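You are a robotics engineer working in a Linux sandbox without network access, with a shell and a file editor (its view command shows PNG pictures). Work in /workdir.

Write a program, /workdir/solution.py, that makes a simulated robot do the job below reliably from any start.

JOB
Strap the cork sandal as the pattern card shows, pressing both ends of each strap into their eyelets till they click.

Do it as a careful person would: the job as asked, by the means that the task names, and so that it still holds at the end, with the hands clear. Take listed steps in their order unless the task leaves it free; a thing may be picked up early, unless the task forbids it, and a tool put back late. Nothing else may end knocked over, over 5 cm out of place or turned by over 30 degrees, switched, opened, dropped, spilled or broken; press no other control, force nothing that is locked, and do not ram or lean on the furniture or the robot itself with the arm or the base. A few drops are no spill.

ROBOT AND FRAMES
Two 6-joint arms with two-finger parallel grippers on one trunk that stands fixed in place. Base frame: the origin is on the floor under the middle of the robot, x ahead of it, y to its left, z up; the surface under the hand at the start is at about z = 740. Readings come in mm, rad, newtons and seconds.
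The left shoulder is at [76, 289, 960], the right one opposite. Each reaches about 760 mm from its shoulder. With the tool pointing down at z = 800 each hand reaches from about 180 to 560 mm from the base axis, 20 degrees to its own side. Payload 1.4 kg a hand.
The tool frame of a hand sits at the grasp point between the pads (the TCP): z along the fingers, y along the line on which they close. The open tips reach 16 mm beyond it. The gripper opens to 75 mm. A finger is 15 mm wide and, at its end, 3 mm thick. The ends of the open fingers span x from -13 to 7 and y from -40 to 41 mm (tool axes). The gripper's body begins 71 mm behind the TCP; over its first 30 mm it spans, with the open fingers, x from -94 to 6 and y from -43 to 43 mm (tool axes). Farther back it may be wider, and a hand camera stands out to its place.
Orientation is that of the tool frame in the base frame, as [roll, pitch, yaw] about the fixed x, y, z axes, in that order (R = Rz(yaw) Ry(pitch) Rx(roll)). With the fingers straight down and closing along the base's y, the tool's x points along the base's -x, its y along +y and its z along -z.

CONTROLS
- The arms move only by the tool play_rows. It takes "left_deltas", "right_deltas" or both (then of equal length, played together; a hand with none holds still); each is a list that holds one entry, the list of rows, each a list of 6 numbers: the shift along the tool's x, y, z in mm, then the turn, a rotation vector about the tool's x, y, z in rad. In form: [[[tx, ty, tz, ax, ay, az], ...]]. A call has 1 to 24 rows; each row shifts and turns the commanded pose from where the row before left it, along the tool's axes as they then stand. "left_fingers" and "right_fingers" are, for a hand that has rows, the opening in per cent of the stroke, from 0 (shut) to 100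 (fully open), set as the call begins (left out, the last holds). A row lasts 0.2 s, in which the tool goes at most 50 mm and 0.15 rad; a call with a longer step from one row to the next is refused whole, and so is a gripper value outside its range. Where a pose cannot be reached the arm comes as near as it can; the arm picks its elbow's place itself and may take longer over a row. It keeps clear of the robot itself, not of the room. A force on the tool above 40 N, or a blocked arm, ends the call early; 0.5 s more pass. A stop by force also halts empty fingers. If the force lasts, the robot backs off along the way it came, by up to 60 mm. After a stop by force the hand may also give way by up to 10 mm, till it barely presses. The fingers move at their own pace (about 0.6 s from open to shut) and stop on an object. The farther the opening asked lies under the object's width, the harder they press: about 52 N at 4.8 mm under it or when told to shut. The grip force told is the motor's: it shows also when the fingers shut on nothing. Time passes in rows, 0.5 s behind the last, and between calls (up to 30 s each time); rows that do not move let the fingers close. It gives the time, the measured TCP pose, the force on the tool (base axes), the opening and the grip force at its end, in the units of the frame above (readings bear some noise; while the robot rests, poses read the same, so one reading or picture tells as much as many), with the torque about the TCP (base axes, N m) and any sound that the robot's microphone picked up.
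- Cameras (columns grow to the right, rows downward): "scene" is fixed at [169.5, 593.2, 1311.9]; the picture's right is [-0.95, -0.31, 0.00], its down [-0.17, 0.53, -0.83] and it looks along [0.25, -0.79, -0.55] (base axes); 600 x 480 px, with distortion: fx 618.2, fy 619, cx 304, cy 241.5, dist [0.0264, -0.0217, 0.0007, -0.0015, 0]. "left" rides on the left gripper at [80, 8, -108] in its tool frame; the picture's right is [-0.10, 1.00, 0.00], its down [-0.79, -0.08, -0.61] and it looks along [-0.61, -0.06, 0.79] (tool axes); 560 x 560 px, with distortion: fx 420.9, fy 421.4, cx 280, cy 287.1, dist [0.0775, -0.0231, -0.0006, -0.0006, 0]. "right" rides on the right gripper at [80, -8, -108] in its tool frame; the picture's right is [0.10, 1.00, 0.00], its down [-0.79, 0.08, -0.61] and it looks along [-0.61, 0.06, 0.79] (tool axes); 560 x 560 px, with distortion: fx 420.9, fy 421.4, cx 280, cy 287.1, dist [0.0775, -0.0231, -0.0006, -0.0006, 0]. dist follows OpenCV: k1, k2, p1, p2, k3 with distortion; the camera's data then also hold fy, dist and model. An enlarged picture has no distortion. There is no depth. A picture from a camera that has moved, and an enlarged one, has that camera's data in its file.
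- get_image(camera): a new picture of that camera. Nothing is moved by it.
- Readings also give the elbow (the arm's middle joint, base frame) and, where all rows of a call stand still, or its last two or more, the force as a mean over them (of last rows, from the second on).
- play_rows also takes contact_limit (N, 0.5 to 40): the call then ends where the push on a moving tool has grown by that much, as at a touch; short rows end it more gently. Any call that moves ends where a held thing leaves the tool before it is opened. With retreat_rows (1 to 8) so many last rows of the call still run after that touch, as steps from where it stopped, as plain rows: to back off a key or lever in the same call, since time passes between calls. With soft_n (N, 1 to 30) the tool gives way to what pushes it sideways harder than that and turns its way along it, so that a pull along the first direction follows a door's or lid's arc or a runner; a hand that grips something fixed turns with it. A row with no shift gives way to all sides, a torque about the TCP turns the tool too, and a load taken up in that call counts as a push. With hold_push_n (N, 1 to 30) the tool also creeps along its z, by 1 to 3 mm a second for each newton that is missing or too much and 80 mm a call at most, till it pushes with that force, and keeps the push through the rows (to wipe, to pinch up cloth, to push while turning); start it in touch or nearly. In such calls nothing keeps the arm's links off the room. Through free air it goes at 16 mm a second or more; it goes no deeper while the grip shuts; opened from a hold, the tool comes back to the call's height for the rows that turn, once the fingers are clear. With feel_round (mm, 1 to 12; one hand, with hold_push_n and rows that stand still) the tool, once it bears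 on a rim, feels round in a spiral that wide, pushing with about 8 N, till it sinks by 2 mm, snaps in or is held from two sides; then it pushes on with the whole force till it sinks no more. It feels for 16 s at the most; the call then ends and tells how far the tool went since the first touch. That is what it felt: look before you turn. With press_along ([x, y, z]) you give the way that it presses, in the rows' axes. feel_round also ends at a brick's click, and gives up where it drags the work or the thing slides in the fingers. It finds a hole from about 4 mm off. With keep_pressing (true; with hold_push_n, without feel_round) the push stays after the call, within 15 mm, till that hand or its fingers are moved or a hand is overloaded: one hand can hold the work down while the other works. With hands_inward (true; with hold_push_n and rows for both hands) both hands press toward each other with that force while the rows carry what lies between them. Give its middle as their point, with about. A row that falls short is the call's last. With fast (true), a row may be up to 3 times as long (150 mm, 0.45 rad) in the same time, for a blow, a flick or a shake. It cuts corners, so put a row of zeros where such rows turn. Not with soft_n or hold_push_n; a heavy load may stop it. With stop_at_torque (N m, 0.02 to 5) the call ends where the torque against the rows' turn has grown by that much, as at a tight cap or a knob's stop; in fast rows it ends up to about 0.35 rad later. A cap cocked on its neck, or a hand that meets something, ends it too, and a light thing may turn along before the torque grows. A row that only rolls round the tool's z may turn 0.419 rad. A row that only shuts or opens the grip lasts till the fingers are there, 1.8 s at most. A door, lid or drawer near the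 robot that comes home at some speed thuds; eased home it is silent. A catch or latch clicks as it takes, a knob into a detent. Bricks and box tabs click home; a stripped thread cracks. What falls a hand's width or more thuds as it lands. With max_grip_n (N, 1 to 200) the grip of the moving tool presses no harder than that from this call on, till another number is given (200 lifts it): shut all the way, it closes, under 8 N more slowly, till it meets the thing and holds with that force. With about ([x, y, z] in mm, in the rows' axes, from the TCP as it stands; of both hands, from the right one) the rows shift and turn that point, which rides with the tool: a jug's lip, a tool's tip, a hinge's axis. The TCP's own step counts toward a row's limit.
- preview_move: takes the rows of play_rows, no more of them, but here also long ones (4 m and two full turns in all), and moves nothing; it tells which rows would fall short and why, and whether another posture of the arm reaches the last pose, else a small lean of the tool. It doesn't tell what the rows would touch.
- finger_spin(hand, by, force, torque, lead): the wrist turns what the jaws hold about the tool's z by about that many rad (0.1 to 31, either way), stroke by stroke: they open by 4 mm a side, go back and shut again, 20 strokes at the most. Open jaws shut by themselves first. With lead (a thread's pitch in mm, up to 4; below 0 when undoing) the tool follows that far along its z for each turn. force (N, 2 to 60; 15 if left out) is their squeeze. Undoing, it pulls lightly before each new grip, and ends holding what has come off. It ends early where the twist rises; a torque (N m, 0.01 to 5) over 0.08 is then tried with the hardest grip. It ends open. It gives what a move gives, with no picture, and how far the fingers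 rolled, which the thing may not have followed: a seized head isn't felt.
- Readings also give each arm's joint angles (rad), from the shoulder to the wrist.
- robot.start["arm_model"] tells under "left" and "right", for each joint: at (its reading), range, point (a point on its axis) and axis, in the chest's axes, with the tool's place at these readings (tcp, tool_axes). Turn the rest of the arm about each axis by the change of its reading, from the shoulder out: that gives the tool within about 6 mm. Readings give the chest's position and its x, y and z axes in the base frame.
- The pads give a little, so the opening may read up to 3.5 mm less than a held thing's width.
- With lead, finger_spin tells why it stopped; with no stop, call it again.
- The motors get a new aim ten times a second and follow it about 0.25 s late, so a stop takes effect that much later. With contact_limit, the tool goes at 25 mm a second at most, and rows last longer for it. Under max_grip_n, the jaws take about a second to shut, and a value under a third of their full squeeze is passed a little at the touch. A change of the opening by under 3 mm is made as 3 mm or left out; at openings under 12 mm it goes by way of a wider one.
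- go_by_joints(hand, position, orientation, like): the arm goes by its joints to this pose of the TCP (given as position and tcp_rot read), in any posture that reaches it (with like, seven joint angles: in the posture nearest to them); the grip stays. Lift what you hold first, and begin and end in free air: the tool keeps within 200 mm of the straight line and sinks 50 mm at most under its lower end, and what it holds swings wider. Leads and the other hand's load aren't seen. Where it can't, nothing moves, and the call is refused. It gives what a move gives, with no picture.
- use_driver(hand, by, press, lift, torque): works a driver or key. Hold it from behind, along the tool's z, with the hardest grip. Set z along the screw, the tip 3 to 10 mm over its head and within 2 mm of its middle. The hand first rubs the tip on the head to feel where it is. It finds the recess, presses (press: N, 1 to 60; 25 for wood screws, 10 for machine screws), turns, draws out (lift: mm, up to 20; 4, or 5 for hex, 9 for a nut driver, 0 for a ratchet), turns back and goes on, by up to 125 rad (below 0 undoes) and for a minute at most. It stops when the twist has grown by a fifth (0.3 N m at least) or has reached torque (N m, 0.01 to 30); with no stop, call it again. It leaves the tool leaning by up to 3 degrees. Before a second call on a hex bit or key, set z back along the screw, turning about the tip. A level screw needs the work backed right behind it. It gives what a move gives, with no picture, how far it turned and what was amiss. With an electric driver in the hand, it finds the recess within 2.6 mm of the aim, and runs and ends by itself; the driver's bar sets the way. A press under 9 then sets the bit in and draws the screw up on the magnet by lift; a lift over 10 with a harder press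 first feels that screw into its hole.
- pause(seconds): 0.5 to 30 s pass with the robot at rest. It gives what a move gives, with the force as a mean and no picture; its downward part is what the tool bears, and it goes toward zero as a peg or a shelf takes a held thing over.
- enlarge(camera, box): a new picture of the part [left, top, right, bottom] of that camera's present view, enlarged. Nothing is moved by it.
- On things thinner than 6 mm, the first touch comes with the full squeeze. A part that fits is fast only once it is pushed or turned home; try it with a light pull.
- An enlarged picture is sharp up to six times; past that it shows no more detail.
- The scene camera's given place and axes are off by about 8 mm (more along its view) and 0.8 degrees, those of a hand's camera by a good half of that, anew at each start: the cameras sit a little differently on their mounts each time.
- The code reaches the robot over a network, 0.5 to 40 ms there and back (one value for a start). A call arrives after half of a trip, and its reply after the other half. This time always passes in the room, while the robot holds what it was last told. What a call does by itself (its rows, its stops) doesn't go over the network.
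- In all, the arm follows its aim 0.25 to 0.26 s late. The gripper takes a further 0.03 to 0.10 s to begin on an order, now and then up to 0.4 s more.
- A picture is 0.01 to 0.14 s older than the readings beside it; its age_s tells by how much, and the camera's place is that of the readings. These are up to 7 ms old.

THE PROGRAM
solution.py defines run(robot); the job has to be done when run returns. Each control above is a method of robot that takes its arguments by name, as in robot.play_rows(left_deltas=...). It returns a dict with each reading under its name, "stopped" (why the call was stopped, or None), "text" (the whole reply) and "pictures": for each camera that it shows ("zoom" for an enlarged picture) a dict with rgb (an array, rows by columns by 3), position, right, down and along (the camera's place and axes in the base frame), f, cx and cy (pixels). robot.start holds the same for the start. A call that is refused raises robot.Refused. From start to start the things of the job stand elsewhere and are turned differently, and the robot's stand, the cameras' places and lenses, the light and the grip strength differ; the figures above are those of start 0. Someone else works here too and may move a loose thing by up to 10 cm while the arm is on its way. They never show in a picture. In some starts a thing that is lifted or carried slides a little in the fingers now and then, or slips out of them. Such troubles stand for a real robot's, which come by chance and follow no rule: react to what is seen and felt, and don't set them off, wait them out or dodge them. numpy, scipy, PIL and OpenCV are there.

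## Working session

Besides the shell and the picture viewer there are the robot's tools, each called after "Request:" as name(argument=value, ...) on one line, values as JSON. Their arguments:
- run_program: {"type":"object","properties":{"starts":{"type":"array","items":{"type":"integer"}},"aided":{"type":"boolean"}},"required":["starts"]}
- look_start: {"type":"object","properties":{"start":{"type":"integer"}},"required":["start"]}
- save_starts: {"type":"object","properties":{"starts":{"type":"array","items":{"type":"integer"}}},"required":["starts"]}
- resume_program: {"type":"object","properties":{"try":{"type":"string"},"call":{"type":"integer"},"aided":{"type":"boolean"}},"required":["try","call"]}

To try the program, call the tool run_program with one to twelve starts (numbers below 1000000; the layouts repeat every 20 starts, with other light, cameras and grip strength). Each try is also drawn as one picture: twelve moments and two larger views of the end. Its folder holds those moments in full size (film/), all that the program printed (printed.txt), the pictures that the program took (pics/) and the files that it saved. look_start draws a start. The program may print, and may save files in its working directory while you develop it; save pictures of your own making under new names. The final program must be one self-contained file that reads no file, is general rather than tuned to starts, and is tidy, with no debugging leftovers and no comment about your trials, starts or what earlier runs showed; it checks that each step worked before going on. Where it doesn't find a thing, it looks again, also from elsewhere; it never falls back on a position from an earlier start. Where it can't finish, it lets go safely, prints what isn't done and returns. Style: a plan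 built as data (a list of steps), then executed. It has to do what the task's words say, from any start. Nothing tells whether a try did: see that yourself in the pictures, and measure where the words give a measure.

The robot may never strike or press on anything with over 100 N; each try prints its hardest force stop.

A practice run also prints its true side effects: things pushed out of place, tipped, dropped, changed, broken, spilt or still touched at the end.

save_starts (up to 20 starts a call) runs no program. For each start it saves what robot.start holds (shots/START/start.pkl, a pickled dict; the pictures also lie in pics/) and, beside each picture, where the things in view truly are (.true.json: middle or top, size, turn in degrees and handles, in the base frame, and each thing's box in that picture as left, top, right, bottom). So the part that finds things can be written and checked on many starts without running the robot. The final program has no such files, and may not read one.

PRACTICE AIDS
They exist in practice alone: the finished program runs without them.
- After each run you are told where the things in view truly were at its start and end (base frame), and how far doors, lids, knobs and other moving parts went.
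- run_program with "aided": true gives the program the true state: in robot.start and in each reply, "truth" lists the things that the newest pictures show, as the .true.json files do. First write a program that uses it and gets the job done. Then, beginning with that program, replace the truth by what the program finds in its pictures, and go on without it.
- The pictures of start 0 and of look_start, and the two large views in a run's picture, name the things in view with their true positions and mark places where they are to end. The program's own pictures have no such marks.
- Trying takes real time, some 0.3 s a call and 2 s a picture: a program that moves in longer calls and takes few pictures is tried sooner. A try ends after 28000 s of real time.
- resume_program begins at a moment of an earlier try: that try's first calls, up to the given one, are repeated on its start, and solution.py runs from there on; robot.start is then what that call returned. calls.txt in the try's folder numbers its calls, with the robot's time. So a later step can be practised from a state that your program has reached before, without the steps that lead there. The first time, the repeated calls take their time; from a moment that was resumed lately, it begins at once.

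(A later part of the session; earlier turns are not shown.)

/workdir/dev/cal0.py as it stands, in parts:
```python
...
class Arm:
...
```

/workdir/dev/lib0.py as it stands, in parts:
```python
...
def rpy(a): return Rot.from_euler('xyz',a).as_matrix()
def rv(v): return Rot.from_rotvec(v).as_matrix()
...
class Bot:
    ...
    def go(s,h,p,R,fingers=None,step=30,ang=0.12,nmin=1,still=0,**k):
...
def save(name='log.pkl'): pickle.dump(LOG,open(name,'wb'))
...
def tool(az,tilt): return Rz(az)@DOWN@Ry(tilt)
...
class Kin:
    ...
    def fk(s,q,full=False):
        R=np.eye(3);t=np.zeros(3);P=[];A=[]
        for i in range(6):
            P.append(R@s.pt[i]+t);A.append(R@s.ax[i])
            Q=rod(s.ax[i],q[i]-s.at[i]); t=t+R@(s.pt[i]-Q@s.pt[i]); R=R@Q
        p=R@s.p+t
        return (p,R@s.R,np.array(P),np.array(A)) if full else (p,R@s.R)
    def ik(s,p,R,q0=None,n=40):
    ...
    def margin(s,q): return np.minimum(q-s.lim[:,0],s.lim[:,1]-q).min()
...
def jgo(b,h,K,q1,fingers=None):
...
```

View /workdir/view/m.png

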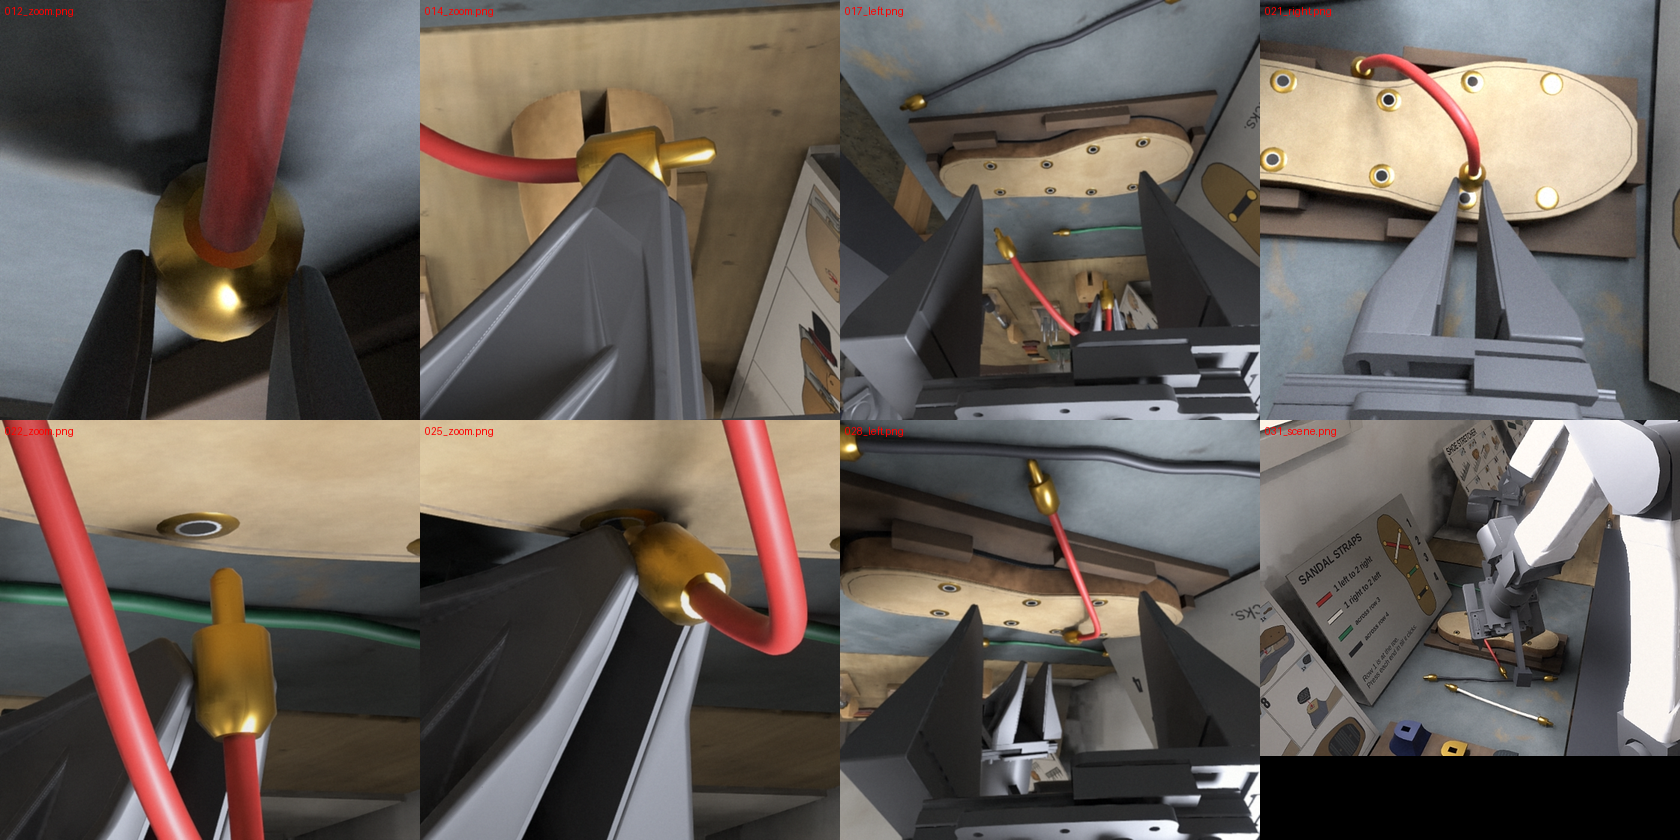

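```bash
cd /workdir; cat > dev/t7.py <<'EOF'
from v0 import *
L=pickle.load(open('runs/007_start0/log.pkl','rb'))
for n,k,o in L[-6:-3]:
    if n=='play_rows': print({a:(b if 'deltas' not in a else len(b[0])) for a,b in k.items()},[l for l in o['text'].split('\n') if not l.startswith(('left_','chest'))])
st=L[0][2]
KK={h:Kin(st,h) for h in('left','right')}
E={k:np.array([x,y,0]) for k,(x,y) in zip('1L 1R 2L 2R 3L 3R 4L 4R'.split(),[(70.9,33.6),(70.7,-30.4),(27.1,30.7),(27.1,-33.6),(-16.5,15.8),(-16.5,-25.3),(-69.8,19.6),(-69.7,-21.7)])}
def rng_(K,P,tilt,g):
    ok=[]
    for az in range(-180,180,10):
        R=tool(az,tilt); q0=K.at.copy(); q0[3]=.5; rad=np.arctan2(P[1]-K.pt[0][1],P[0]-60); sg=K.ax[0][2]; q0[0]=rad*sg; q0[5]=np.clip(((rad-np.radians(az)+np.pi)%(2*np.pi)-np.pi)*sg,-2,2)
        q,e=K.ik(P-R@g,R,q0,25)
        if e<.5 and K.margin(q)>.07: ok.append(az)
    s=[];
    for a in ok:
        if s and a-s[-1][1]==10: s[-1][1]=a
        else: s.append([a,a])
    return s
for S in[(335,-69),(335,31),(385,31),(435,31),(435,-69),(435,-119),(485,-119),(485,31)]:
    print('sole',S)
    for h,es in(('left',('1L','2L','4L')),('right',('1R','2R','4R'))):
        print('  ',h,' | '.join(f"{e} +45:{rng_(KK[h],E[e]+[*S,783],45,[3,0,12])} -45:{rng_(KK[h],E[e]+[*S,783],-45,[3,0,12])}" for e in es))
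EOF
python3 dev/t7.py
```

```text
{'right_deltas': 4, 'right_fingers': 30} ['t: 41.5', 'right_position: [362.8, -106.7, 787.8]', 'right_tcp_rot: [3.054, -0.923, 1.672]', 'right_force: [-1.8, 1.2, 10.7]', 'right_mean force: [-2.1, -0.49, 10.51]', 'right_torque: [0.01, 0.01, -0.03]', 'right_grip_width: 22.7', 'right_gripper_force: 0.1', 'right_joint angles: [0.112, 0.726, 0.0, 2.25, 0.009, 0.653, 1.702]', 'right_elbow: [253.9, -278.0, 1157.0]', "right joints allow a turn about the tool's z of: [0.349, -4.014]"]
{'right_deltas': 4} ['t: 42.9', 'right_position: [360.9, -154.6, 804.5]', 'right_tcp_rot: [3.117, -0.442, 1.604]', 'right_force: [3.8, -0.4, -3.4]', 'right_torque: [0.06, -0.02, 0.01]', 'right_grip_width: 22.7', 'right_gripper_force: 0.1', 'right_joint angles: [0.113, 0.436, 0.0, 2.225, 0.415, 1.133, 1.672]', 'right_elbow: [191.0, -284.8, 1198.9]', "right joints allow a turn about the tool's z of: [0.349, -3.84]"]
sole (335, -69)
   left 1L +45:[[-160, -140], [50, 80]] -45:[[-130, 50]] | 2L +45:[[-170, -140], [40, 70]] -45:[[-140, 40]] | 4L +45:[[-180, -140], [20, 60]] -45:[[-150, 30]]
   right 1R +45:[[-90, -50], [110, 150]] -45:[[-60, 120]] | 2R +45:[[-90, -40], [100, 160]] -45:[[-60, 120]] | 4R +45:[[-180, -180], [-90, 0], [100, 170]] -45:[[-40, 130]]
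sole (335, 31)
   left 1L +45:[[-160, -120], [50, 90]] -45:[[-120, 60]] | 2L +45:[[-160, -110], [40, 90]] -45:[[-130, 50]] | 4L +45:[[-180, -110], [10, 80]] -45:[[-140, 40]]
   right 1R +45:[[-80, -50], [130, 160]] -45:[[-50, 130]] | 2R +45:[[-80, -40], [130, 170]] -45:[[-50, 130]] | 4R +45:[[-180, -180], [-70, -20], [130, 170]] -45:[[-30, 150]]
sole (385, 31)
   left 1L +45:[[-150, -120], [60, 90]] -45:[[-120, 60]] | 2L +45:[[-160, -120], [50, 90]] -45:[[-120, 60]] | 4L +45:[[-170, -110], [30, 80]] -45:[[-130, 40]]
   right 1R +45:[[-80, -60], [130, 160]] -45:[[-50, 120]] | 2R +45:[[-80, -50], [130, 160]] -45:[[-50, 130]] | 4R +45:[[-180, -180], [-70, -30], [130, 170]] -45:[[-40, 140]]
sole (435, 31)
   left 1L +45:[[-150, -130], [70, 90]] -45:[[-110, 60]] | 2L +45:[[-150, -120], [60, 90]] -45:[[-120, 60]] | 4L +45:[[-160, -120], [40, 90]] -45:[[-130, 50]]
   right 1R +45:[[-80, -70], [140, 150]] -45:[[-40, 110]] | 2R +45:[[-80, -60], [130, 160]] -45:[[-50, 120]] | 4R +45:[[-80, -40], [130, 170]] -45:[[-50, 140]]
sole (435, -69)
   left 1L +45:[[-160, -150], [70, 80]] -45:[[-110, 30]] | 2L +45:[[-160, -140], [60, 80]] -45:[[-120, 40]] | 4L +45:[[-170, -140], [40, 70]] -45:[[-140, 40]]
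   right 1R +45:[[-100, -70], [120, 140]] -45:[[-60, 110]] | 2R +45:[[-100, -60], [110, 150]] -45:[[-60, 120]] | 4R +45:[[-90, -40], [110, 160]] -45:[[-50, 120]]
sole (435, -119)
   left 1L +45:[[-160, -160], [80, 80]] -45:[[-100, 20]] | 2L +45:[[-160, -160], [70, 70]] -45:[[-110, 30]] | 4L +45:[[-170, -150], [50, 70]] -45:[[-140, 30]]
   right 1R +45:[[-100, -70], [110, 140]] -45:[[-70, 110]] | 2R +45:[[-100, -60], [100, 140]] -45:[[-70, 110]] | 4R +45:[[-100, -40], [90, 160]] -45:[[-60, 120]]
sole (485, -119)
   left 1L +45:[] -45:[[-80, 10]] | 2L +45:[[-160, -160], [80, 80]] -45:[[-100, 20]] | 4L +45:[[-170, -150], [60, 70]] -45:[[-130, 30]]
   right 1R +45:[[-100, -90], [120, 140]] -45:[[-70, 100]] | 2R +45:[[-100, -80], [110, 140]] -45:[[-70, 110]] | 4R +45:[[-100, -50], [100, 150]] -45:[[-70, 110]]
sole (485, 31)
   left 1L +45:[[-140, -130], [80, 90]] -45:[[-100, 50]] | 2L +45:[[-150, -130], [70, 90]] -45:[[-110, 60]] | 4L +45:[[-160, -120], [50, 90]] -45:[[-130, 60]]
   right 1R +45:[[-90, -80], [150, 150]] -45:[[-30, 90]] | 2R +45:[[-90, -70], [140, 150]] -45:[[-40, 110]] | 4R +45:[[-80, -50], [130, 160]] -45:[[-50, 130]]
```

```bash
cd /workdir; cat > dev/e6.py <<'EOF'
def run(robot):
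    b=Bot(robot); A=Arm(b,'right',robot.start)
    for P,R in(([270,-235,740],tool(-60,30)),([430,-190,740],tool(60,-30))):
        p=np.array(P)-R@[2,0,16]
        A.jgo(p+[0,0,100],R,fingers=0)
        A.go(p+[0,0,5],R)
        for d in([0,0,-2],[0,0,-6],[0,0,-10],[0,0,-14],[4,0,-14],[-4,0,-14],[0,4,-14],[0,-4,-14],[0,0,-14],[0,0,-8],[0,0,0],[0,0,10],[0,0,100]):
            A.go(p+d,R,still=3)
    save()
EOF
cat dev/lib0.py dev/cal0.py dev/e6.py | sed "s/print('   true err'.*; return o/return o/; s/print(h\[0\],'err'.*/pass/" > solution.py
```

```text
(no output)
```

Request:
run_program(starts=[0])

```text
start 0: the program ran to its end; ended at 41 s after 30 calls; force stops 9, the hardest at 54 N; side effects: none; picture: runs/008_start0/film.png
truly, at the start (base frame, mm): red strap middle [291.0, -170.0, 744.0]; red strap end middle [215.0, -192.0, 746.0], turned -73.0 degrees; red strap end middle [366.0, -147.0, 746.0], turned -73.0 degrees; white strap middle [290.0, 94.0, 744.0]; white strap end middle [203.0, 106.0, 746.0], turned -98.0 degrees; white strap end middle [378.0, 82.0, 746.0], turned -98.0 degrees; green strap middle [424.0, -238.0, 744.0]; green strap end middle [326.0, -235.0, 746.0], turned -92.0 degrees; green strap end middle [522.0, -240.0, 746.0], turned -92.0 degrees; black strap middle [317.0, 39.0, 743.0]; black strap end middle [211.0, 6.0, 746.0], turned -73.0 degrees; black strap end middle [422.0, 72.0, 746.0], turned -73.0 degrees; heel plate middle [324.0, 214.0, 759.0], turned 180.0 degrees; heel tip middle [246.0, 214.0, 762.0], turned 180.0 degrees; block heel middle [399.0, 214.0, 764.0], turned 180.0 degrees; cork sandal sole middle [335.0, -69.0, 760.0], turned 0.0 degrees
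truly, at the end (base frame, mm): red strap middle [291.0, -170.0, 744.0]; red strap end middle [215.0, -192.0, 746.0], turned -73.0 degrees; red strap end middle [366.0, -147.0, 746.0], turned -73.0 degrees; white strap middle [290.0, 94.0, 744.0]; white strap end middle [203.0, 106.0, 746.0], turned -98.0 degrees; white strap end middle [378.0, 82.0, 746.0], turned -98.0 degrees; green strap middle [424.0, -238.0, 744.0]; green strap end middle [326.0, -235.0, 746.0], turned -92.0 degrees; green strap end middle [522.0, -240.0, 746.0], turned -92.0 degrees; black strap middle [317.0, 39.0, 743.0]; black strap end middle [211.0, 6.0, 746.0], turned -73.0 degrees; black strap end middle [422.0, 72.0, 746.0], turned -73.0 degrees; cork sandal sole middle [335.0, -69.0, 760.0], turned 0.0 degrees; pattern card middle [559.0, -20.0, 860.0], turned -92.0 degrees; heel plate middle [324.0, 214.0, 759.0], turned 180.0 degrees; heel tip middle [246.0, 214.0, 762.0], turned 180.0 degrees
STOP stopped in row 3 (right hand): the force on the tool passed its limit at 43 N (the readings are from after the stop); the commanded pose is now the measured one
STOP stopped in row 2 (right hand): the force on the tool passed its limit at 42 N (the readings are from after the stop); the commanded pose is now the measured one
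STOP stopped in row 2 (right hand): the force on the tool passed its limit at 46 N (the readings are from after the stop); the commanded pose is now the measured one
STOP stopped in row 2 (right hand): the force on the tool passed its limit at 52 N (the readings are from after the stop); the commanded pose is now the measured one
STOP stopped in row 3 (right hand): the force on the tool passed its limit at 53 N (the readings are from after the stop); the commanded pose is now the measured one
STOP stopped in row 2 (right hand): the force on the tool passed its limit at 54 N (the readings are from after the stop); the commanded pose is now the measured one
STOP stopped in row 2 (right hand): the force on the tool passed its limit at 50 N (the readings are from after the stop); the commanded pose is now the measured one
STOP stopped in row 2 (right hand): the force on the tool passed its limit at 53 N (the readings are from after the stop); the commanded pose is now the measured one
STOP stopped in row 3 (right hand): the force on the tool passed its limit at 41 N (the readings are from after the stop); the commanded pose is now the measured one
```

```bash
cd /workdir; cat > dev/t8.py <<'EOF'
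from v0 import *
import glob
np.set_printoptions(precision=2,suppress=True,linewidth=190)
L=pickle.load(open(sorted(glob.glob('runs/*'))[-1]+'/log.pkl','rb')); st=L[0][2]; h='right'; K=Kin(st,h)
p,R=np.array(st[h+'_position']),rpy(st[h+'_tcp_rot']); X=[];Y=[]
for n,k,o in L[1:]:
    for r in k['right_deltas'][0]: p=p+R@r[:3]; R=R@rv(r[3:])
    qm=np.array(o[h+'_joint angles'])[J]; qm,_=K.ik(np.array(o[h+'_position']),rpy(o[h+'_tcp_rot']),qm); qc,_=K.ik(p,R,qm); a,B,P,A=K.fk(qm,True)
    F=np.array(o.get(h+'_mean force',o[h+'_force'])); tau=np.cross(A,(a-P)/1000)@F+A@o[h+'_torque']
    print(p-a,F,np.array(o[h+'_torque']),'dq',np.degrees(qm-qc),'tau',tau,o['stopped'] or ''); X.append(qm-qc);Y.append(tau)
X=np.array(X);Y=np.array(Y)
for j in range(6): c=np.polyfit(X[:,j],Y[:,j],1); print(j,c,np.std(Y[:,j]-np.polyval(c,X[:,j])))
EOF
python3 dev/t8.py
```

```text
[ 1.35 -0.28  0.9 ] [-0.3  0.4  2.1] [-0.08  0.06  0.05] dq [ 0.09 -0.3   0.53 -0.49  0.09 -0.15] tau [ 0.15 -0.3  -0.01  0.33 -0.12  0.  ] 
[ 1.57  0.58 -1.3 ] [-1.9 -1.2  4.4] [-0.04 -0.06  0.01] dq [-0.08 -0.48  0.37  0.1   0.15 -0.38] tau [-0.14 -0.53  0.53  0.7  -0.09 -0.12] 
[ 3.05  0.02 -7.29] [ 2.47 -8.41 17.18] [-0.22 -0.06  0.03] dq [-0.46 -0.91  0.07  2.01 -0.52 -0.44] tau [-1.9  -3.97 -1.97  0.97 -0.37 -0.07] 
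[  3.74  -0.55 -10.44] [  3.69 -14.5   23.94] [-0.19 -0.14 -0.01] dq [-0.5  -1.02 -0.31  3.28 -0.75 -0.42] tau [-3.3  -5.71 -3.    1.25 -0.32 -0.17] 
[  4.43  -0.63 -13.3 ] [  5.22 -17.71  29.51] [-0.3  -0.17 -0.03] dq [-0.66 -1.15 -0.59  4.35 -1.01 -0.68] tau [-4.07 -7.17 -3.87  1.48 -0.42 -0.15] 
[  8.52  -1.5  -20.05] [  5.87 -19.28  32.75] [-0.12  0.04  0.02] dq [-0.85 -1.68 -0.71  6.69 -1.37 -0.89] tau [-4.32 -7.53 -3.83  2.1  -0.69 -0.17] stopped in row 3 (right hand): the force on the tool passed its limit at 43 N (the readings are from after the stop); the commanded pose is now the measured one
[ 23.66  -4.73 -36.78] [  3.77 -19.42  29.67] [-0.15 -0.15 -0.03] dq [-1.48 -2.9  -0.58 12.85 -2.77 -1.72] tau [-4.25 -6.75 -3.02  2.03 -0.26 -0.31] 
[ 20.02  -6.04 -39.91] [ 0.  -0.5  2.8] [ 0.03  0.04 -0.03] dq [-1.39 -2.72 -1.8  14.48 -3.28 -1.55] tau [-0.13 -0.44  0.03  0.36 -0.22  0.02] stopped in row 2 (right hand): the force on the tool passed its limit at 42 N (the readings are from after the stop); the commanded pose is now the measured one
[ 38.12  -8.51 -55.41] [  2.95 -18.03  27.8 ] [-0.16 -0.14 -0.05] dq [-2.09 -3.97 -1.9  21.49 -4.55 -2.45] tau [-3.85 -6.03 -2.41  2.09 -0.19 -0.3 ] 
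[ 36.2  -14.01 -54.4 ] [ 2.36 -7.32 20.8 ] [-0.12  0.09  0.03] dq [-1.74 -3.38 -1.75 20.47 -5.84 -1.84] tau [-1.59 -4.17 -1.26  1.91 -0.95 -0.02] 
[ 37.96 -11.51 -54.6 ] [  2.61 -15.41  23.07] [-0.11 -0.13 -0.04] dq [-1.98 -3.44 -1.84 21.01 -5.4  -2.54] tau [-3.29 -5.09 -2.11  1.69 -0.19 -0.26] 
[ 34.97 -10.52 -49.21] [  2.59 -11.1   15.23] [-0.03  0.03 -0.03] dq [-1.83 -2.8  -2.11 19.61 -5.   -2.4 ] tau [-2.44 -3.47 -1.76  1.   -0.07 -0.11] 
[ 32.58  -9.35 -42.53] [ 0.49 -1.64 -0.05] [0.1  0.1  0.01] dq [-1.59 -2.18 -2.08 17.64 -4.39 -2.38] tau [-0.35 -0.03 -0.2  -0.03  0.12 -0.01] 
[ 17.98  -5.63 -34.44] [ 2.39 -1.81 -2.78] [0.06 0.02 0.04] dq [-1.49 -1.95 -2.8  14.13 -3.65 -1.68] tau [-0.49  0.   -1.   -0.76  0.32  0.  ] 
[  5.52   2.26 -34.16] [-0.06 -0.39 -2.42] [ 0.04 -0.05 -0.02] dq [-2.7   1.45 -7.2  15.07 -3.28 -2.93] tau [-0.1   0.4   0.17 -0.28  0.22 -0.03] 
[  4.41   6.89 -17.36] [-1.5 -1.  -1.1] [ 0.05  0.02 -0.09] dq [-3.86  1.24 -8.22 13.97 -6.87  0.36] tau [-0.3   0.59  0.91  0.47  0.11  0.14] 
[ 14.59  -0.35 -18.21] [-1.1 -0.8  3. ] [-0.01  0.05 -0.03] dq [-2.16 -2.73 -3.81 12.8  -5.94  1.83] tau [-0.21 -0.8  -0.11  0.15 -0.    0.07] 
[ 17.15  -2.11 -22.59] [-7.99 -3.87 20.48] [-0.13  0.02  0.06] dq [-2.08 -3.77 -3.41 13.59 -6.49  2.04] tau [-0.51 -5.69 -0.9   0.79 -0.32  0.13] 
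[ 18.46  -2.04 -25.67] [-7.4  -5.69 29.61] [-0.17  0.19  0.07] dq [-2.09 -4.48 -3.27 14.35 -6.56  2.15] tau [-1.24 -8.87 -2.83  0.37 -0.31  0.12] 
[ 20.77  -2.26 -25.56] [-9.73 -6.65 33.16] [-0.17  0.11  0.1 ] dq [-2.   -4.64 -3.12 14.82 -6.53  2.33] tau [-1.31 -9.64 -2.47  0.73 -0.37  0.14] 
[ 19.17  -2.68 -34.75] [-5.6 -1.9 16.6] [-0.1   0.11 -0.01] dq [-2.23 -6.21 -3.17 15.97 -7.06  2.53] tau [-0.11 -4.74 -1.09  0.49 -0.45  0.2 ] stopped in row 2 (right hand): the force on the tool passed its limit at 46 N (the readings are from after the stop); the commanded pose is now the measured one
[ 24.56  -4.   -50.32] [-2.  -2.6 10.2] [-0.04  0.13  0.01] dq [-2.24 -9.5  -2.42 19.1  -7.81  3.31] tau [-0.74 -3.09 -1.1   0.12 -0.03  0.06] stopped in row 2 (right hand): the force on the tool passed its limit at 52 N (the readings are from after the stop); the commanded pose is now the measured one
[ 23.76  -5.81 -67.26] [ -9.59 -11.15  45.31] [-0.03  0.03 -0.01] dq [ -2.47 -13.16  -1.9   21.91  -8.75   4.13] tau [ -3.1  -14.13  -5.22  -0.07  -0.26   0.13] stopped in row 3 (right hand): the force on the tool passed its limit at 53 N (the readings are from after the stop); the commanded pose is now the measured one
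[ 27.11  -3.82 -83.78] [-0.2 -1.9 10.8] [-0.12  0.1  -0.05] dq [ -3.13 -16.87  -0.21  23.88  -9.84   4.8 ] tau [-0.73 -3.69 -2.06 -0.41  0.02  0.02] stopped in row 2 (right hand): the force on the tool passed its limit at 54 N (the readings are from after the stop); the commanded pose is now the measured one
[ 31.62 -10.59 -99.13] [-6.7 -2.6 11.1] [-0.05 -0.04  0.  ] dq [ -2.79 -20.     0.87  26.15 -11.26   6.67] tau [-0.23 -2.63  0.51  0.97 -0.26  0.18] stopped in row 2 (right hand): the force on the tool passed its limit at 50 N (the readings are from after the stop); the commanded pose is now the measured one
[  36.51  -13.86 -114.81] [-1.2 -1.4  9.3] [-0.02  0.11  0.03] dq [ -2.92 -23.78   2.89  27.93 -12.78   8.24] tau [-0.36 -2.97 -1.35 -0.11 -0.2   0.04] stopped in row 2 (right hand): the force on the tool passed its limit at 53 N (the readings are from after the stop); the commanded pose is now the measured one
[  40.25  -16.48 -124.04] [-12.25  -8.78  36.38] [-0.08  0.02 -0.03] dq [ -3.13 -25.81   3.72  29.68 -14.24   9.77] tau [ -1.94 -10.4   -2.22   1.12  -0.45   0.32] stopped in row 3 (right hand): the force on the tool passed its limit at 41 N (the readings are from after the stop); the commanded pose is now the measured one
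[  41.95  -17.62 -124.99] [-2.55 -4.72 17.84] [-0.01  0.19 -0.02] dq [ -3.19 -26.52   4.06  30.17 -14.81  10.94] tau [-1.49 -5.6  -2.34 -0.08 -0.01  0.1 ] 
[  39.56  -14.54 -119.55] [ 3.96  0.14 -2.73] [ 0.08  0.03 -0.01] dq [ -3.51 -25.26   2.88  30.06 -14.56   9.91] tau [-0.39  0.23 -1.03 -0.73  0.17 -0.11] 
[  15.39    6.12 -125.09] [-1.1  -0.37 -2.26] [ 0.08 -0.05  0.  ] dq [ -7.85 -18.45 -12.39  39.07 -16.73   5.73] tau [-0.02  0.88  0.98  0.34  0.02  0.04] 
0 [-17.61  -2.09] 1.3686976560646138
1 [ 3.25 -3.62] 3.6633857888001065
2 [-9.7  -1.75] 1.3896106486831583
3 [-1.29  1.01] 0.7732884320508413
4 [-0.59 -0.25] 0.260017208235027
5 [ 1.19 -0.04] 0.12256604132396062
```

```bash
cd /workdir; cat > dev/t8.py <<'EOF'
from v0 import *
np.set_printoptions(precision=3,suppress=True,linewidth=190)
for run in('runs/005_start0','runs/005_start5'):
  L=pickle.load(open(run+'/log.pkl','rb')); st=L[0][2]
  for h in('left','right'):
    K=Kin(st,h); p,R=np.array(st[h+'_position']),rpy(st[h+'_tcp_rot']); X=[];Y=[];N=[]
    for n,k,o in L[1:]:
        if h+'_deltas' not in k: continue
        for r in k[h+'_deltas'][0]: p=p+R@r[:3]; R=R@rv(r[3:])
        q0=np.array(o[h+'_joint angles'])[J]; qm,_=K.ik(np.array(o[h+'_position']),rpy(o[h+'_tcp_rot']),q0); qc,_=K.ik(p,R,qm); a,B,P,A=K.fk(qm,True)
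        F=np.array(o[h+'_force']); tau=np.cross(A,(a-P)/1000)@F+A@o[h+'_torque']
        X.append(qm-qc);Y.append(tau);N.append(qm-q0)
    X=np.array(X);Y=np.array(Y)
    print(run,h,'K',np.array([np.polyfit(X[:,j],Y[:,j],1)[0] for j in range(6)]),'corr',np.array([np.corrcoef(X[:,j],Y[:,j])[0,1] for j in range(6)]))
    print('    dq sd deg',np.degrees(X.std(0)),'mean',np.degrees(X.mean(0)),'tau sd',Y.std(0),'ikdiff',np.degrees(np.std(N,0)))
EOF
python3 dev/t8.py
```

```text
runs/005_start0 left K [  -1.324  -22.871  118.169 -105.281    9.983   15.193] corr [-0.009 -0.164  0.556 -0.525  0.369  0.252]
    dq sd deg [0.115 0.351 0.471 0.407 0.283 0.216] mean [-0.059  0.04  -0.088  0.116 -0.113 -0.301] tau sd [0.299 0.851 1.746 1.424 0.134 0.227] ikdiff [0.032 0.066 0.103 0.086 0.055 0.053]
runs/005_start0 right K [ -6.912 -35.604 104.355 -62.447  10.056   3.992] corr [-0.043 -0.322  0.416 -0.357  0.378  0.099]
    dq sd deg [0.138 0.274 0.379 0.396 0.358 0.22 ] mean [ 0.012 -0.057  0.206 -0.136  0.076 -0.25 ] tau sd [0.382 0.528 1.658 1.209 0.166 0.154] ikdiff [0.043 0.059 0.07  0.076 0.053 0.048]
runs/005_start5 left K [150.595 -59.294  34.756 -63.571   3.513  32.2  ] corr [ 0.462 -0.326  0.135 -0.23   0.121  0.454]
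    dq sd deg [0.094 0.297 0.478 0.385 0.343 0.241] mean [ 0.002  0.023 -0.077  0.063  0.065 -0.208] tau sd [0.537 0.945 2.149 1.854 0.174 0.299] ikdiff [0.032 0.076 0.136 0.107 0.053 0.055]
runs/005_start5 right K [ 21.629 -68.991   5.848  -6.378  13.097  17.026] corr [ 0.1   -0.451  0.025 -0.033  0.536  0.316]
    dq sd deg [0.161 0.287 0.485 0.481 0.325 0.295] mean [-0.014  0.068 -0.058  0.003  0.073 -0.223] tau sd [0.607 0.766 1.964 1.626 0.139 0.277] ikdiff [0.033 0.07  0.114 0.092 0.053 0.059]
```

```bash
cd /workdir && ls . dev runs && cat dev/lib0.py && cat dev/cal0.py && cat dev/e5.py
```

```text
.:
dev
pics
runs
shots
solution.py
start0
view

dev:
ba.pkl
ba2.pkl
cal0.py
e1.py
e2.py
e3.py
e4.py
e5.py
e6.py
kin.py
lib0.py
mont.py
t1.py
t2.py
t3.py
t4.py
t5.py
t6.py
t7.py
t8.py
v0.py

runs:
002_start0
003_start0
004_start0
005_start0
005_start5
006_start0
007_start0
008_start0
import numpy as np, pickle, time
from scipy.spatial.transform import Rotation as Rot
def rpy(a): return Rot.from_euler('xyz',a).as_matrix()
def rv(v): return Rot.from_rotvec(v).as_matrix()
def logR(R): return Rot.from_matrix(R).as_rotvec()
DOWN=np.diag([-1.,1,-1])
def Rz(a): return rv([0,0,np.radians(a)])
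def Ry(a): return rv([0,np.radians(a),0])
def Rx(a): return rv([np.radians(a),0,0])
LOG=[]
class Bot:
    def __init__(s,robot):
        s.r=robot; s.last=robot.start
        s.cmd={h:s.pose(h) for h in('left','right')}
        LOG.append(('start',{},robot.start))
    def pose(s,h): return np.array(s.last[h+'_position'],float), rpy(s.last[h+'_tcp_rot'])
    def call(s,name,**k):
        t=time.time()
        out=getattr(s.r,name)(**k)
        if 'left_position' in out: s.last=out
        LOG.append((name,k,out))
        return out
    def rows(s,h,p,R,step=30,ang=0.12,nmin=1):
        p0,R0=s.cmd[h]; p=np.array(p,float)
        w=logR(R0.T@R); n=int(max(nmin,np.ceil(np.linalg.norm(p-p0)/step),np.ceil(np.linalg.norm(w)/ang)))
        rows=[];Rc=R0
        for i in range(n):
            rows.append([float(x) for x in np.r_[Rc.T@((p-p0)/n),w/n]]); Rc=Rc@rv(w/n)
        return rows
    def go(s,h,p,R,fingers=None,step=30,ang=0.12,nmin=1,still=0,**k):
        rows=s.rows(h,p,R,step,ang,nmin)+[[0.]*6]*still
        for i in range(0,len(rows),24):
            a={h+'_deltas':[rows[i:i+24]]}
            if fingers is not None: a[h+'_fingers']=fingers
            out=s.call('play_rows',**a,**k)
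            if out['stopped']: print('STOP',out['stopped']); break
        s.cmd[h]=(np.array(p,float),R)
        q,Q=s.pose(h)
        print(h[0],'err',np.round(q-p,1),'F',out[h+'_force'],'w',out[h+'_grip_width'],'t',out['t'])
        return out
    def pic(s,c): return s.call('get_image',camera=c)['pictures'][c]
    def zoom(s,c,box): return s.call('enlarge',camera=c,box=[int(b) for b in box])['pictures']['zoom']
def save(name='log.pkl'): pickle.dump(LOG,open(name,'wb'))
def proj(pic,P):
    d=np.asarray(P,float)-pic['position']; z=d@pic['along']
    return np.array([pic['cx']+pic['f']*(d@pic['right'])/z, pic['cy']+pic['f']*(d@pic['down'])/z])
def tool(az,tilt): return Rz(az)@DOWN@Ry(tilt)
def ends(o,col=''): return [(t['name'][0],t['centre'],t['yaw'],t['tilt']) for t in o['truth'] if t['name'].endswith('end') and t['name'].startswith(col)]


J=[0,1,3,4,5,6]
def rod(a,t):
    K=np.array([[0,-a[2],a[1]],[a[2],0,-a[0]],[-a[1],a[0],0]])
    return np.eye(3)+np.sin(t)*K+(1-np.cos(t))*K@K
class Kin:
    def __init__(s,start,h):
        m=start['arm_model'][h]; c=np.array(start['chest position'],float); A=np.array(start['chest axes']).T
        s.at=np.array(m['at'])[J]; s.lim=np.array(m['range'])[J]
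        s.pt=np.array(m['point'])[J]@A.T+c; s.ax=np.array(m['axis'])[J]@A.T; s.ax/=np.linalg.norm(s.ax,axis=1)[:,None]
        s.p=A@np.array(m['tcp'])+c; U,_,V=np.linalg.svd(A@np.array(m['tool_axes']).T); s.R=U@V
    def fk(s,q,full=False):
        R=np.eye(3);t=np.zeros(3);P=[];A=[]
        for i in range(6):
            P.append(R@s.pt[i]+t);A.append(R@s.ax[i])
            Q=rod(s.ax[i],q[i]-s.at[i]); t=t+R@(s.pt[i]-Q@s.pt[i]); R=R@Q
        p=R@s.p+t
        return (p,R@s.R,np.array(P),np.array(A)) if full else (p,R@s.R)
    def ik(s,p,R,q0=None,n=40):
        q=np.array(s.at if q0 is None else q0,float)
        for _ in range(n):
            a,B,P,A=s.fk(q,True)
            e=np.r_[p-a,200*Rot.from_matrix(R@B.T).as_rotvec()]
            if np.linalg.norm(e)<0.02: break
            Jm=np.vstack([np.cross(A,a-P).T,200*A.T])
            d=np.linalg.solve(Jm.T@Jm+25*np.eye(6),Jm.T@e); m=np.abs(d).max()
            q=np.clip(q+d*min(1,0.4/m),s.lim[:,0],s.lim[:,1])
        return q,np.linalg.norm(e)
    def margin(s,q): return np.minimum(q-s.lim[:,0],s.lim[:,1]-q).min()
def reach(K,p,R,q0=None,marg=0.1):
    for seed in range(3):
        q=K.at.copy() if q0 is None else np.array(q0)
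        if seed: q[5]=(1.4 if seed==1 else -1.4); q[3]=0.4
        q,e=K.ik(np.array(p,float),R,q)
        if e<0.5 and K.margin(q)>marg: return q
    return None
def jgo(b,h,K,q1,fingers=None):
    q0,_=K.ik(*b.cmd[h],np.array(b.last[h+'_joint angles'])[J])
    n=2
    while True:
        P=[K.fk(q0+(q1-q0)*i/n) for i in range(n+1)]; P[0]=b.cmd[h]
        rows=[np.r_[P[i][1].T@(P[i+1][0]-P[i][0]),logR(P[i][1].T@P[i+1][1])] for i in range(n)]
        if max(np.linalg.norm(r[:3]) for r in rows)<40 and max(np.linalg.norm(r[3:]) for r in rows)<0.14: break
        n+=1
    rows=[[float(x) for x in r] for r in rows]
    for i in range(0,n,24):
        a={h+'_deltas':[rows[i:i+24]]}
        if fingers is not None: a[h+'_fingers']=fingers
        out=b.call('play_rows',**a)
        if out['stopped']: print('STOP',out['stopped'])
    b.cmd[h]=P[-1]
    return out
def truth(o,name): return [t for t in o['truth'] if t['name']==name]
CAL={'left': [-0.00923, 0.00062, 0.02577, 0.02438, 0.00962, -0.03684, 0.36896, -2.66474, -1.81764, 0.00324, -0.00443, 0.0026, 5.18253, -2.77324, -0.66428, 0.01231, -0.01292, -0.01751], 'right': [-0.00585, -0.002, 0.01724, 0.00475, 0.01025, 0.04192, -1.95235, 1.32656, 0.75452, 0.00461, 0.002, 0.00099, 3.46597, 0.31954, 1.37036, -0.00713, -0.00688, 0.01072]}
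S0=np.array([335,-69,772.])
EY={k:S0+[x,y,0] for k,(x,y) in zip('1L 1R 2L 2R 3L 3R 4L 4R'.split(),[(70.9,33.6),(70.7,-30.4),(27.1,30.7),(27.1,-33.6),(-16.5,15.8),(-16.5,-25.3),(-69.8,19.6),(-69.7,-21.7)])}
class Arm:
    def __init__(s,b,h,st): s.b=b;s.h=h;s.K=Kin(st,h);s.x=np.array(CAL[h])
    def q(s): return s.K.ik(*s.b.pose(s.h),np.array(s.b.last[s.h+'_joint angles'])[J])[0]
    def true(s):
        p,R=s.K.fk(s.q()+s.x[:6]); B=rv(s.x[15:18]); return B@(p-S0)+S0+s.x[12:15],B@R
    def qfor(s,p,R):
        B=rv(s.x[15:18]); q=reach(s.K,B.T@(np.array(p)-S0-s.x[12:15])+S0,B.T@R,s.q(),0.03); return q-s.x[:6]
    def jgo(s,p,R,fingers=None): return jgo(s.b,s.h,s.K,s.qfor(p,R),fingers)
    def go(s,p,R,fix=0,**k):
        o=s.b.go(s.h,*s.K.fk(s.qfor(p,R)),**k)
        if o['stopped']: s.b.cmd[s.h]=s.b.pose(s.h)
        for i in range(fix):
            a,A=s.true(); c,C=s.b.cmd[s.h]; o=s.b.go(s.h,c+(p-a),R@A.T@C,still=1)
        a,A=s.true(); print('   true err',np.round(a-p,1),np.round(np.degrees(logR(A@R.T)),1)); return o
    def zoom(s,P,r):
        p,R=s.true(); sg=1 if s.h=='left' else -1
        C=np.array([[-.1*sg,1,0],[-.79,-.08*sg,-.61],[-.61,-.06*sg,.79]]).T; d=(R@C).T@(np.array(P)-p-R@(np.array([80,8*sg,-108])+s.x[6:9]))
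        u=np.array([280,287])+421*d[:2]/d[2]; return s.b.zoom(s.h,[u[0]-r,u[1]-r,u[0]+r,u[1]+r])
def run(robot):
    b=Bot(robot); L=Arm(b,'left',robot.start); A=Arm(b,'right',robot.start)
    L.jgo([330,60,900],tool(-90,-20))
    a=np.array([np.cos(np.radians(17)),np.sin(np.radians(17)),0]); c=np.array([366,-147,746.])-7*a
    R=tool(17,-45); p=c-R@[3.1,0,12.1]
    A.jgo(p+[0,0,70],R,fingers=40)
    A.go(p+[0,0,25],R,fix=1)
    A.go(p+[0,0,8],R,fix=1); A.go(p+[0,0,-3],R,step=1,contact_limit=5); b.go('right',b.cmd['right'][0]+[0,0,1.5],b.cmd['right'][1]); print(A.true()[0]-p)
    b.go('right',*b.cmd['right'],fingers=0,still=4); A.zoom(c,50)
    A.go(p+[0,0,120],R); L.zoom(c+[0,0,120],50)
    R=tool(-90,45); e=EY['2R']; p=e+[0,0,0.6+10]-R@[3.1,0,12.1]
    A.jgo(p+[0,0,110],R); b.pic('left'); print(ends(LOG[-1][2],'red'))
    L.jgo([300,10,815],tool(-60,-35))
    A.go(p+[0,0,16],R,fix=1); b.pic('right'); print(ends(LOG[-1][2],'red'),e); L.zoom(e+[0,0,15],50)
    ax=[float(v) for v in R.T@[0,0,-1]]
    o=b.call('play_rows',right_deltas=[[[0.]*6]*3],hold_push_n=25,feel_round=4,press_along=ax); print(o['text'].split('left_position')[0],[l for l in o['text'].split('\n') if not l.startswith(('left','right','chest'))],o['right_force'],A.true()[0]-p)
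    b.cmd['right']=b.pose('right')
    L.zoom(e+[0,0,15],50); print(ends(LOG[-1][2],'red'),e)
    b.go('right',*b.cmd['right'],fingers=30,still=3)
    A.go(p+[0,-40,30],tool(-90,30)); b.pic('left'); print(ends(LOG[-1][2],'red'))
    b.call('pause',seconds=10); b.pic('scene'); print(ends(LOG[-1][2],'red'))
    save()
```

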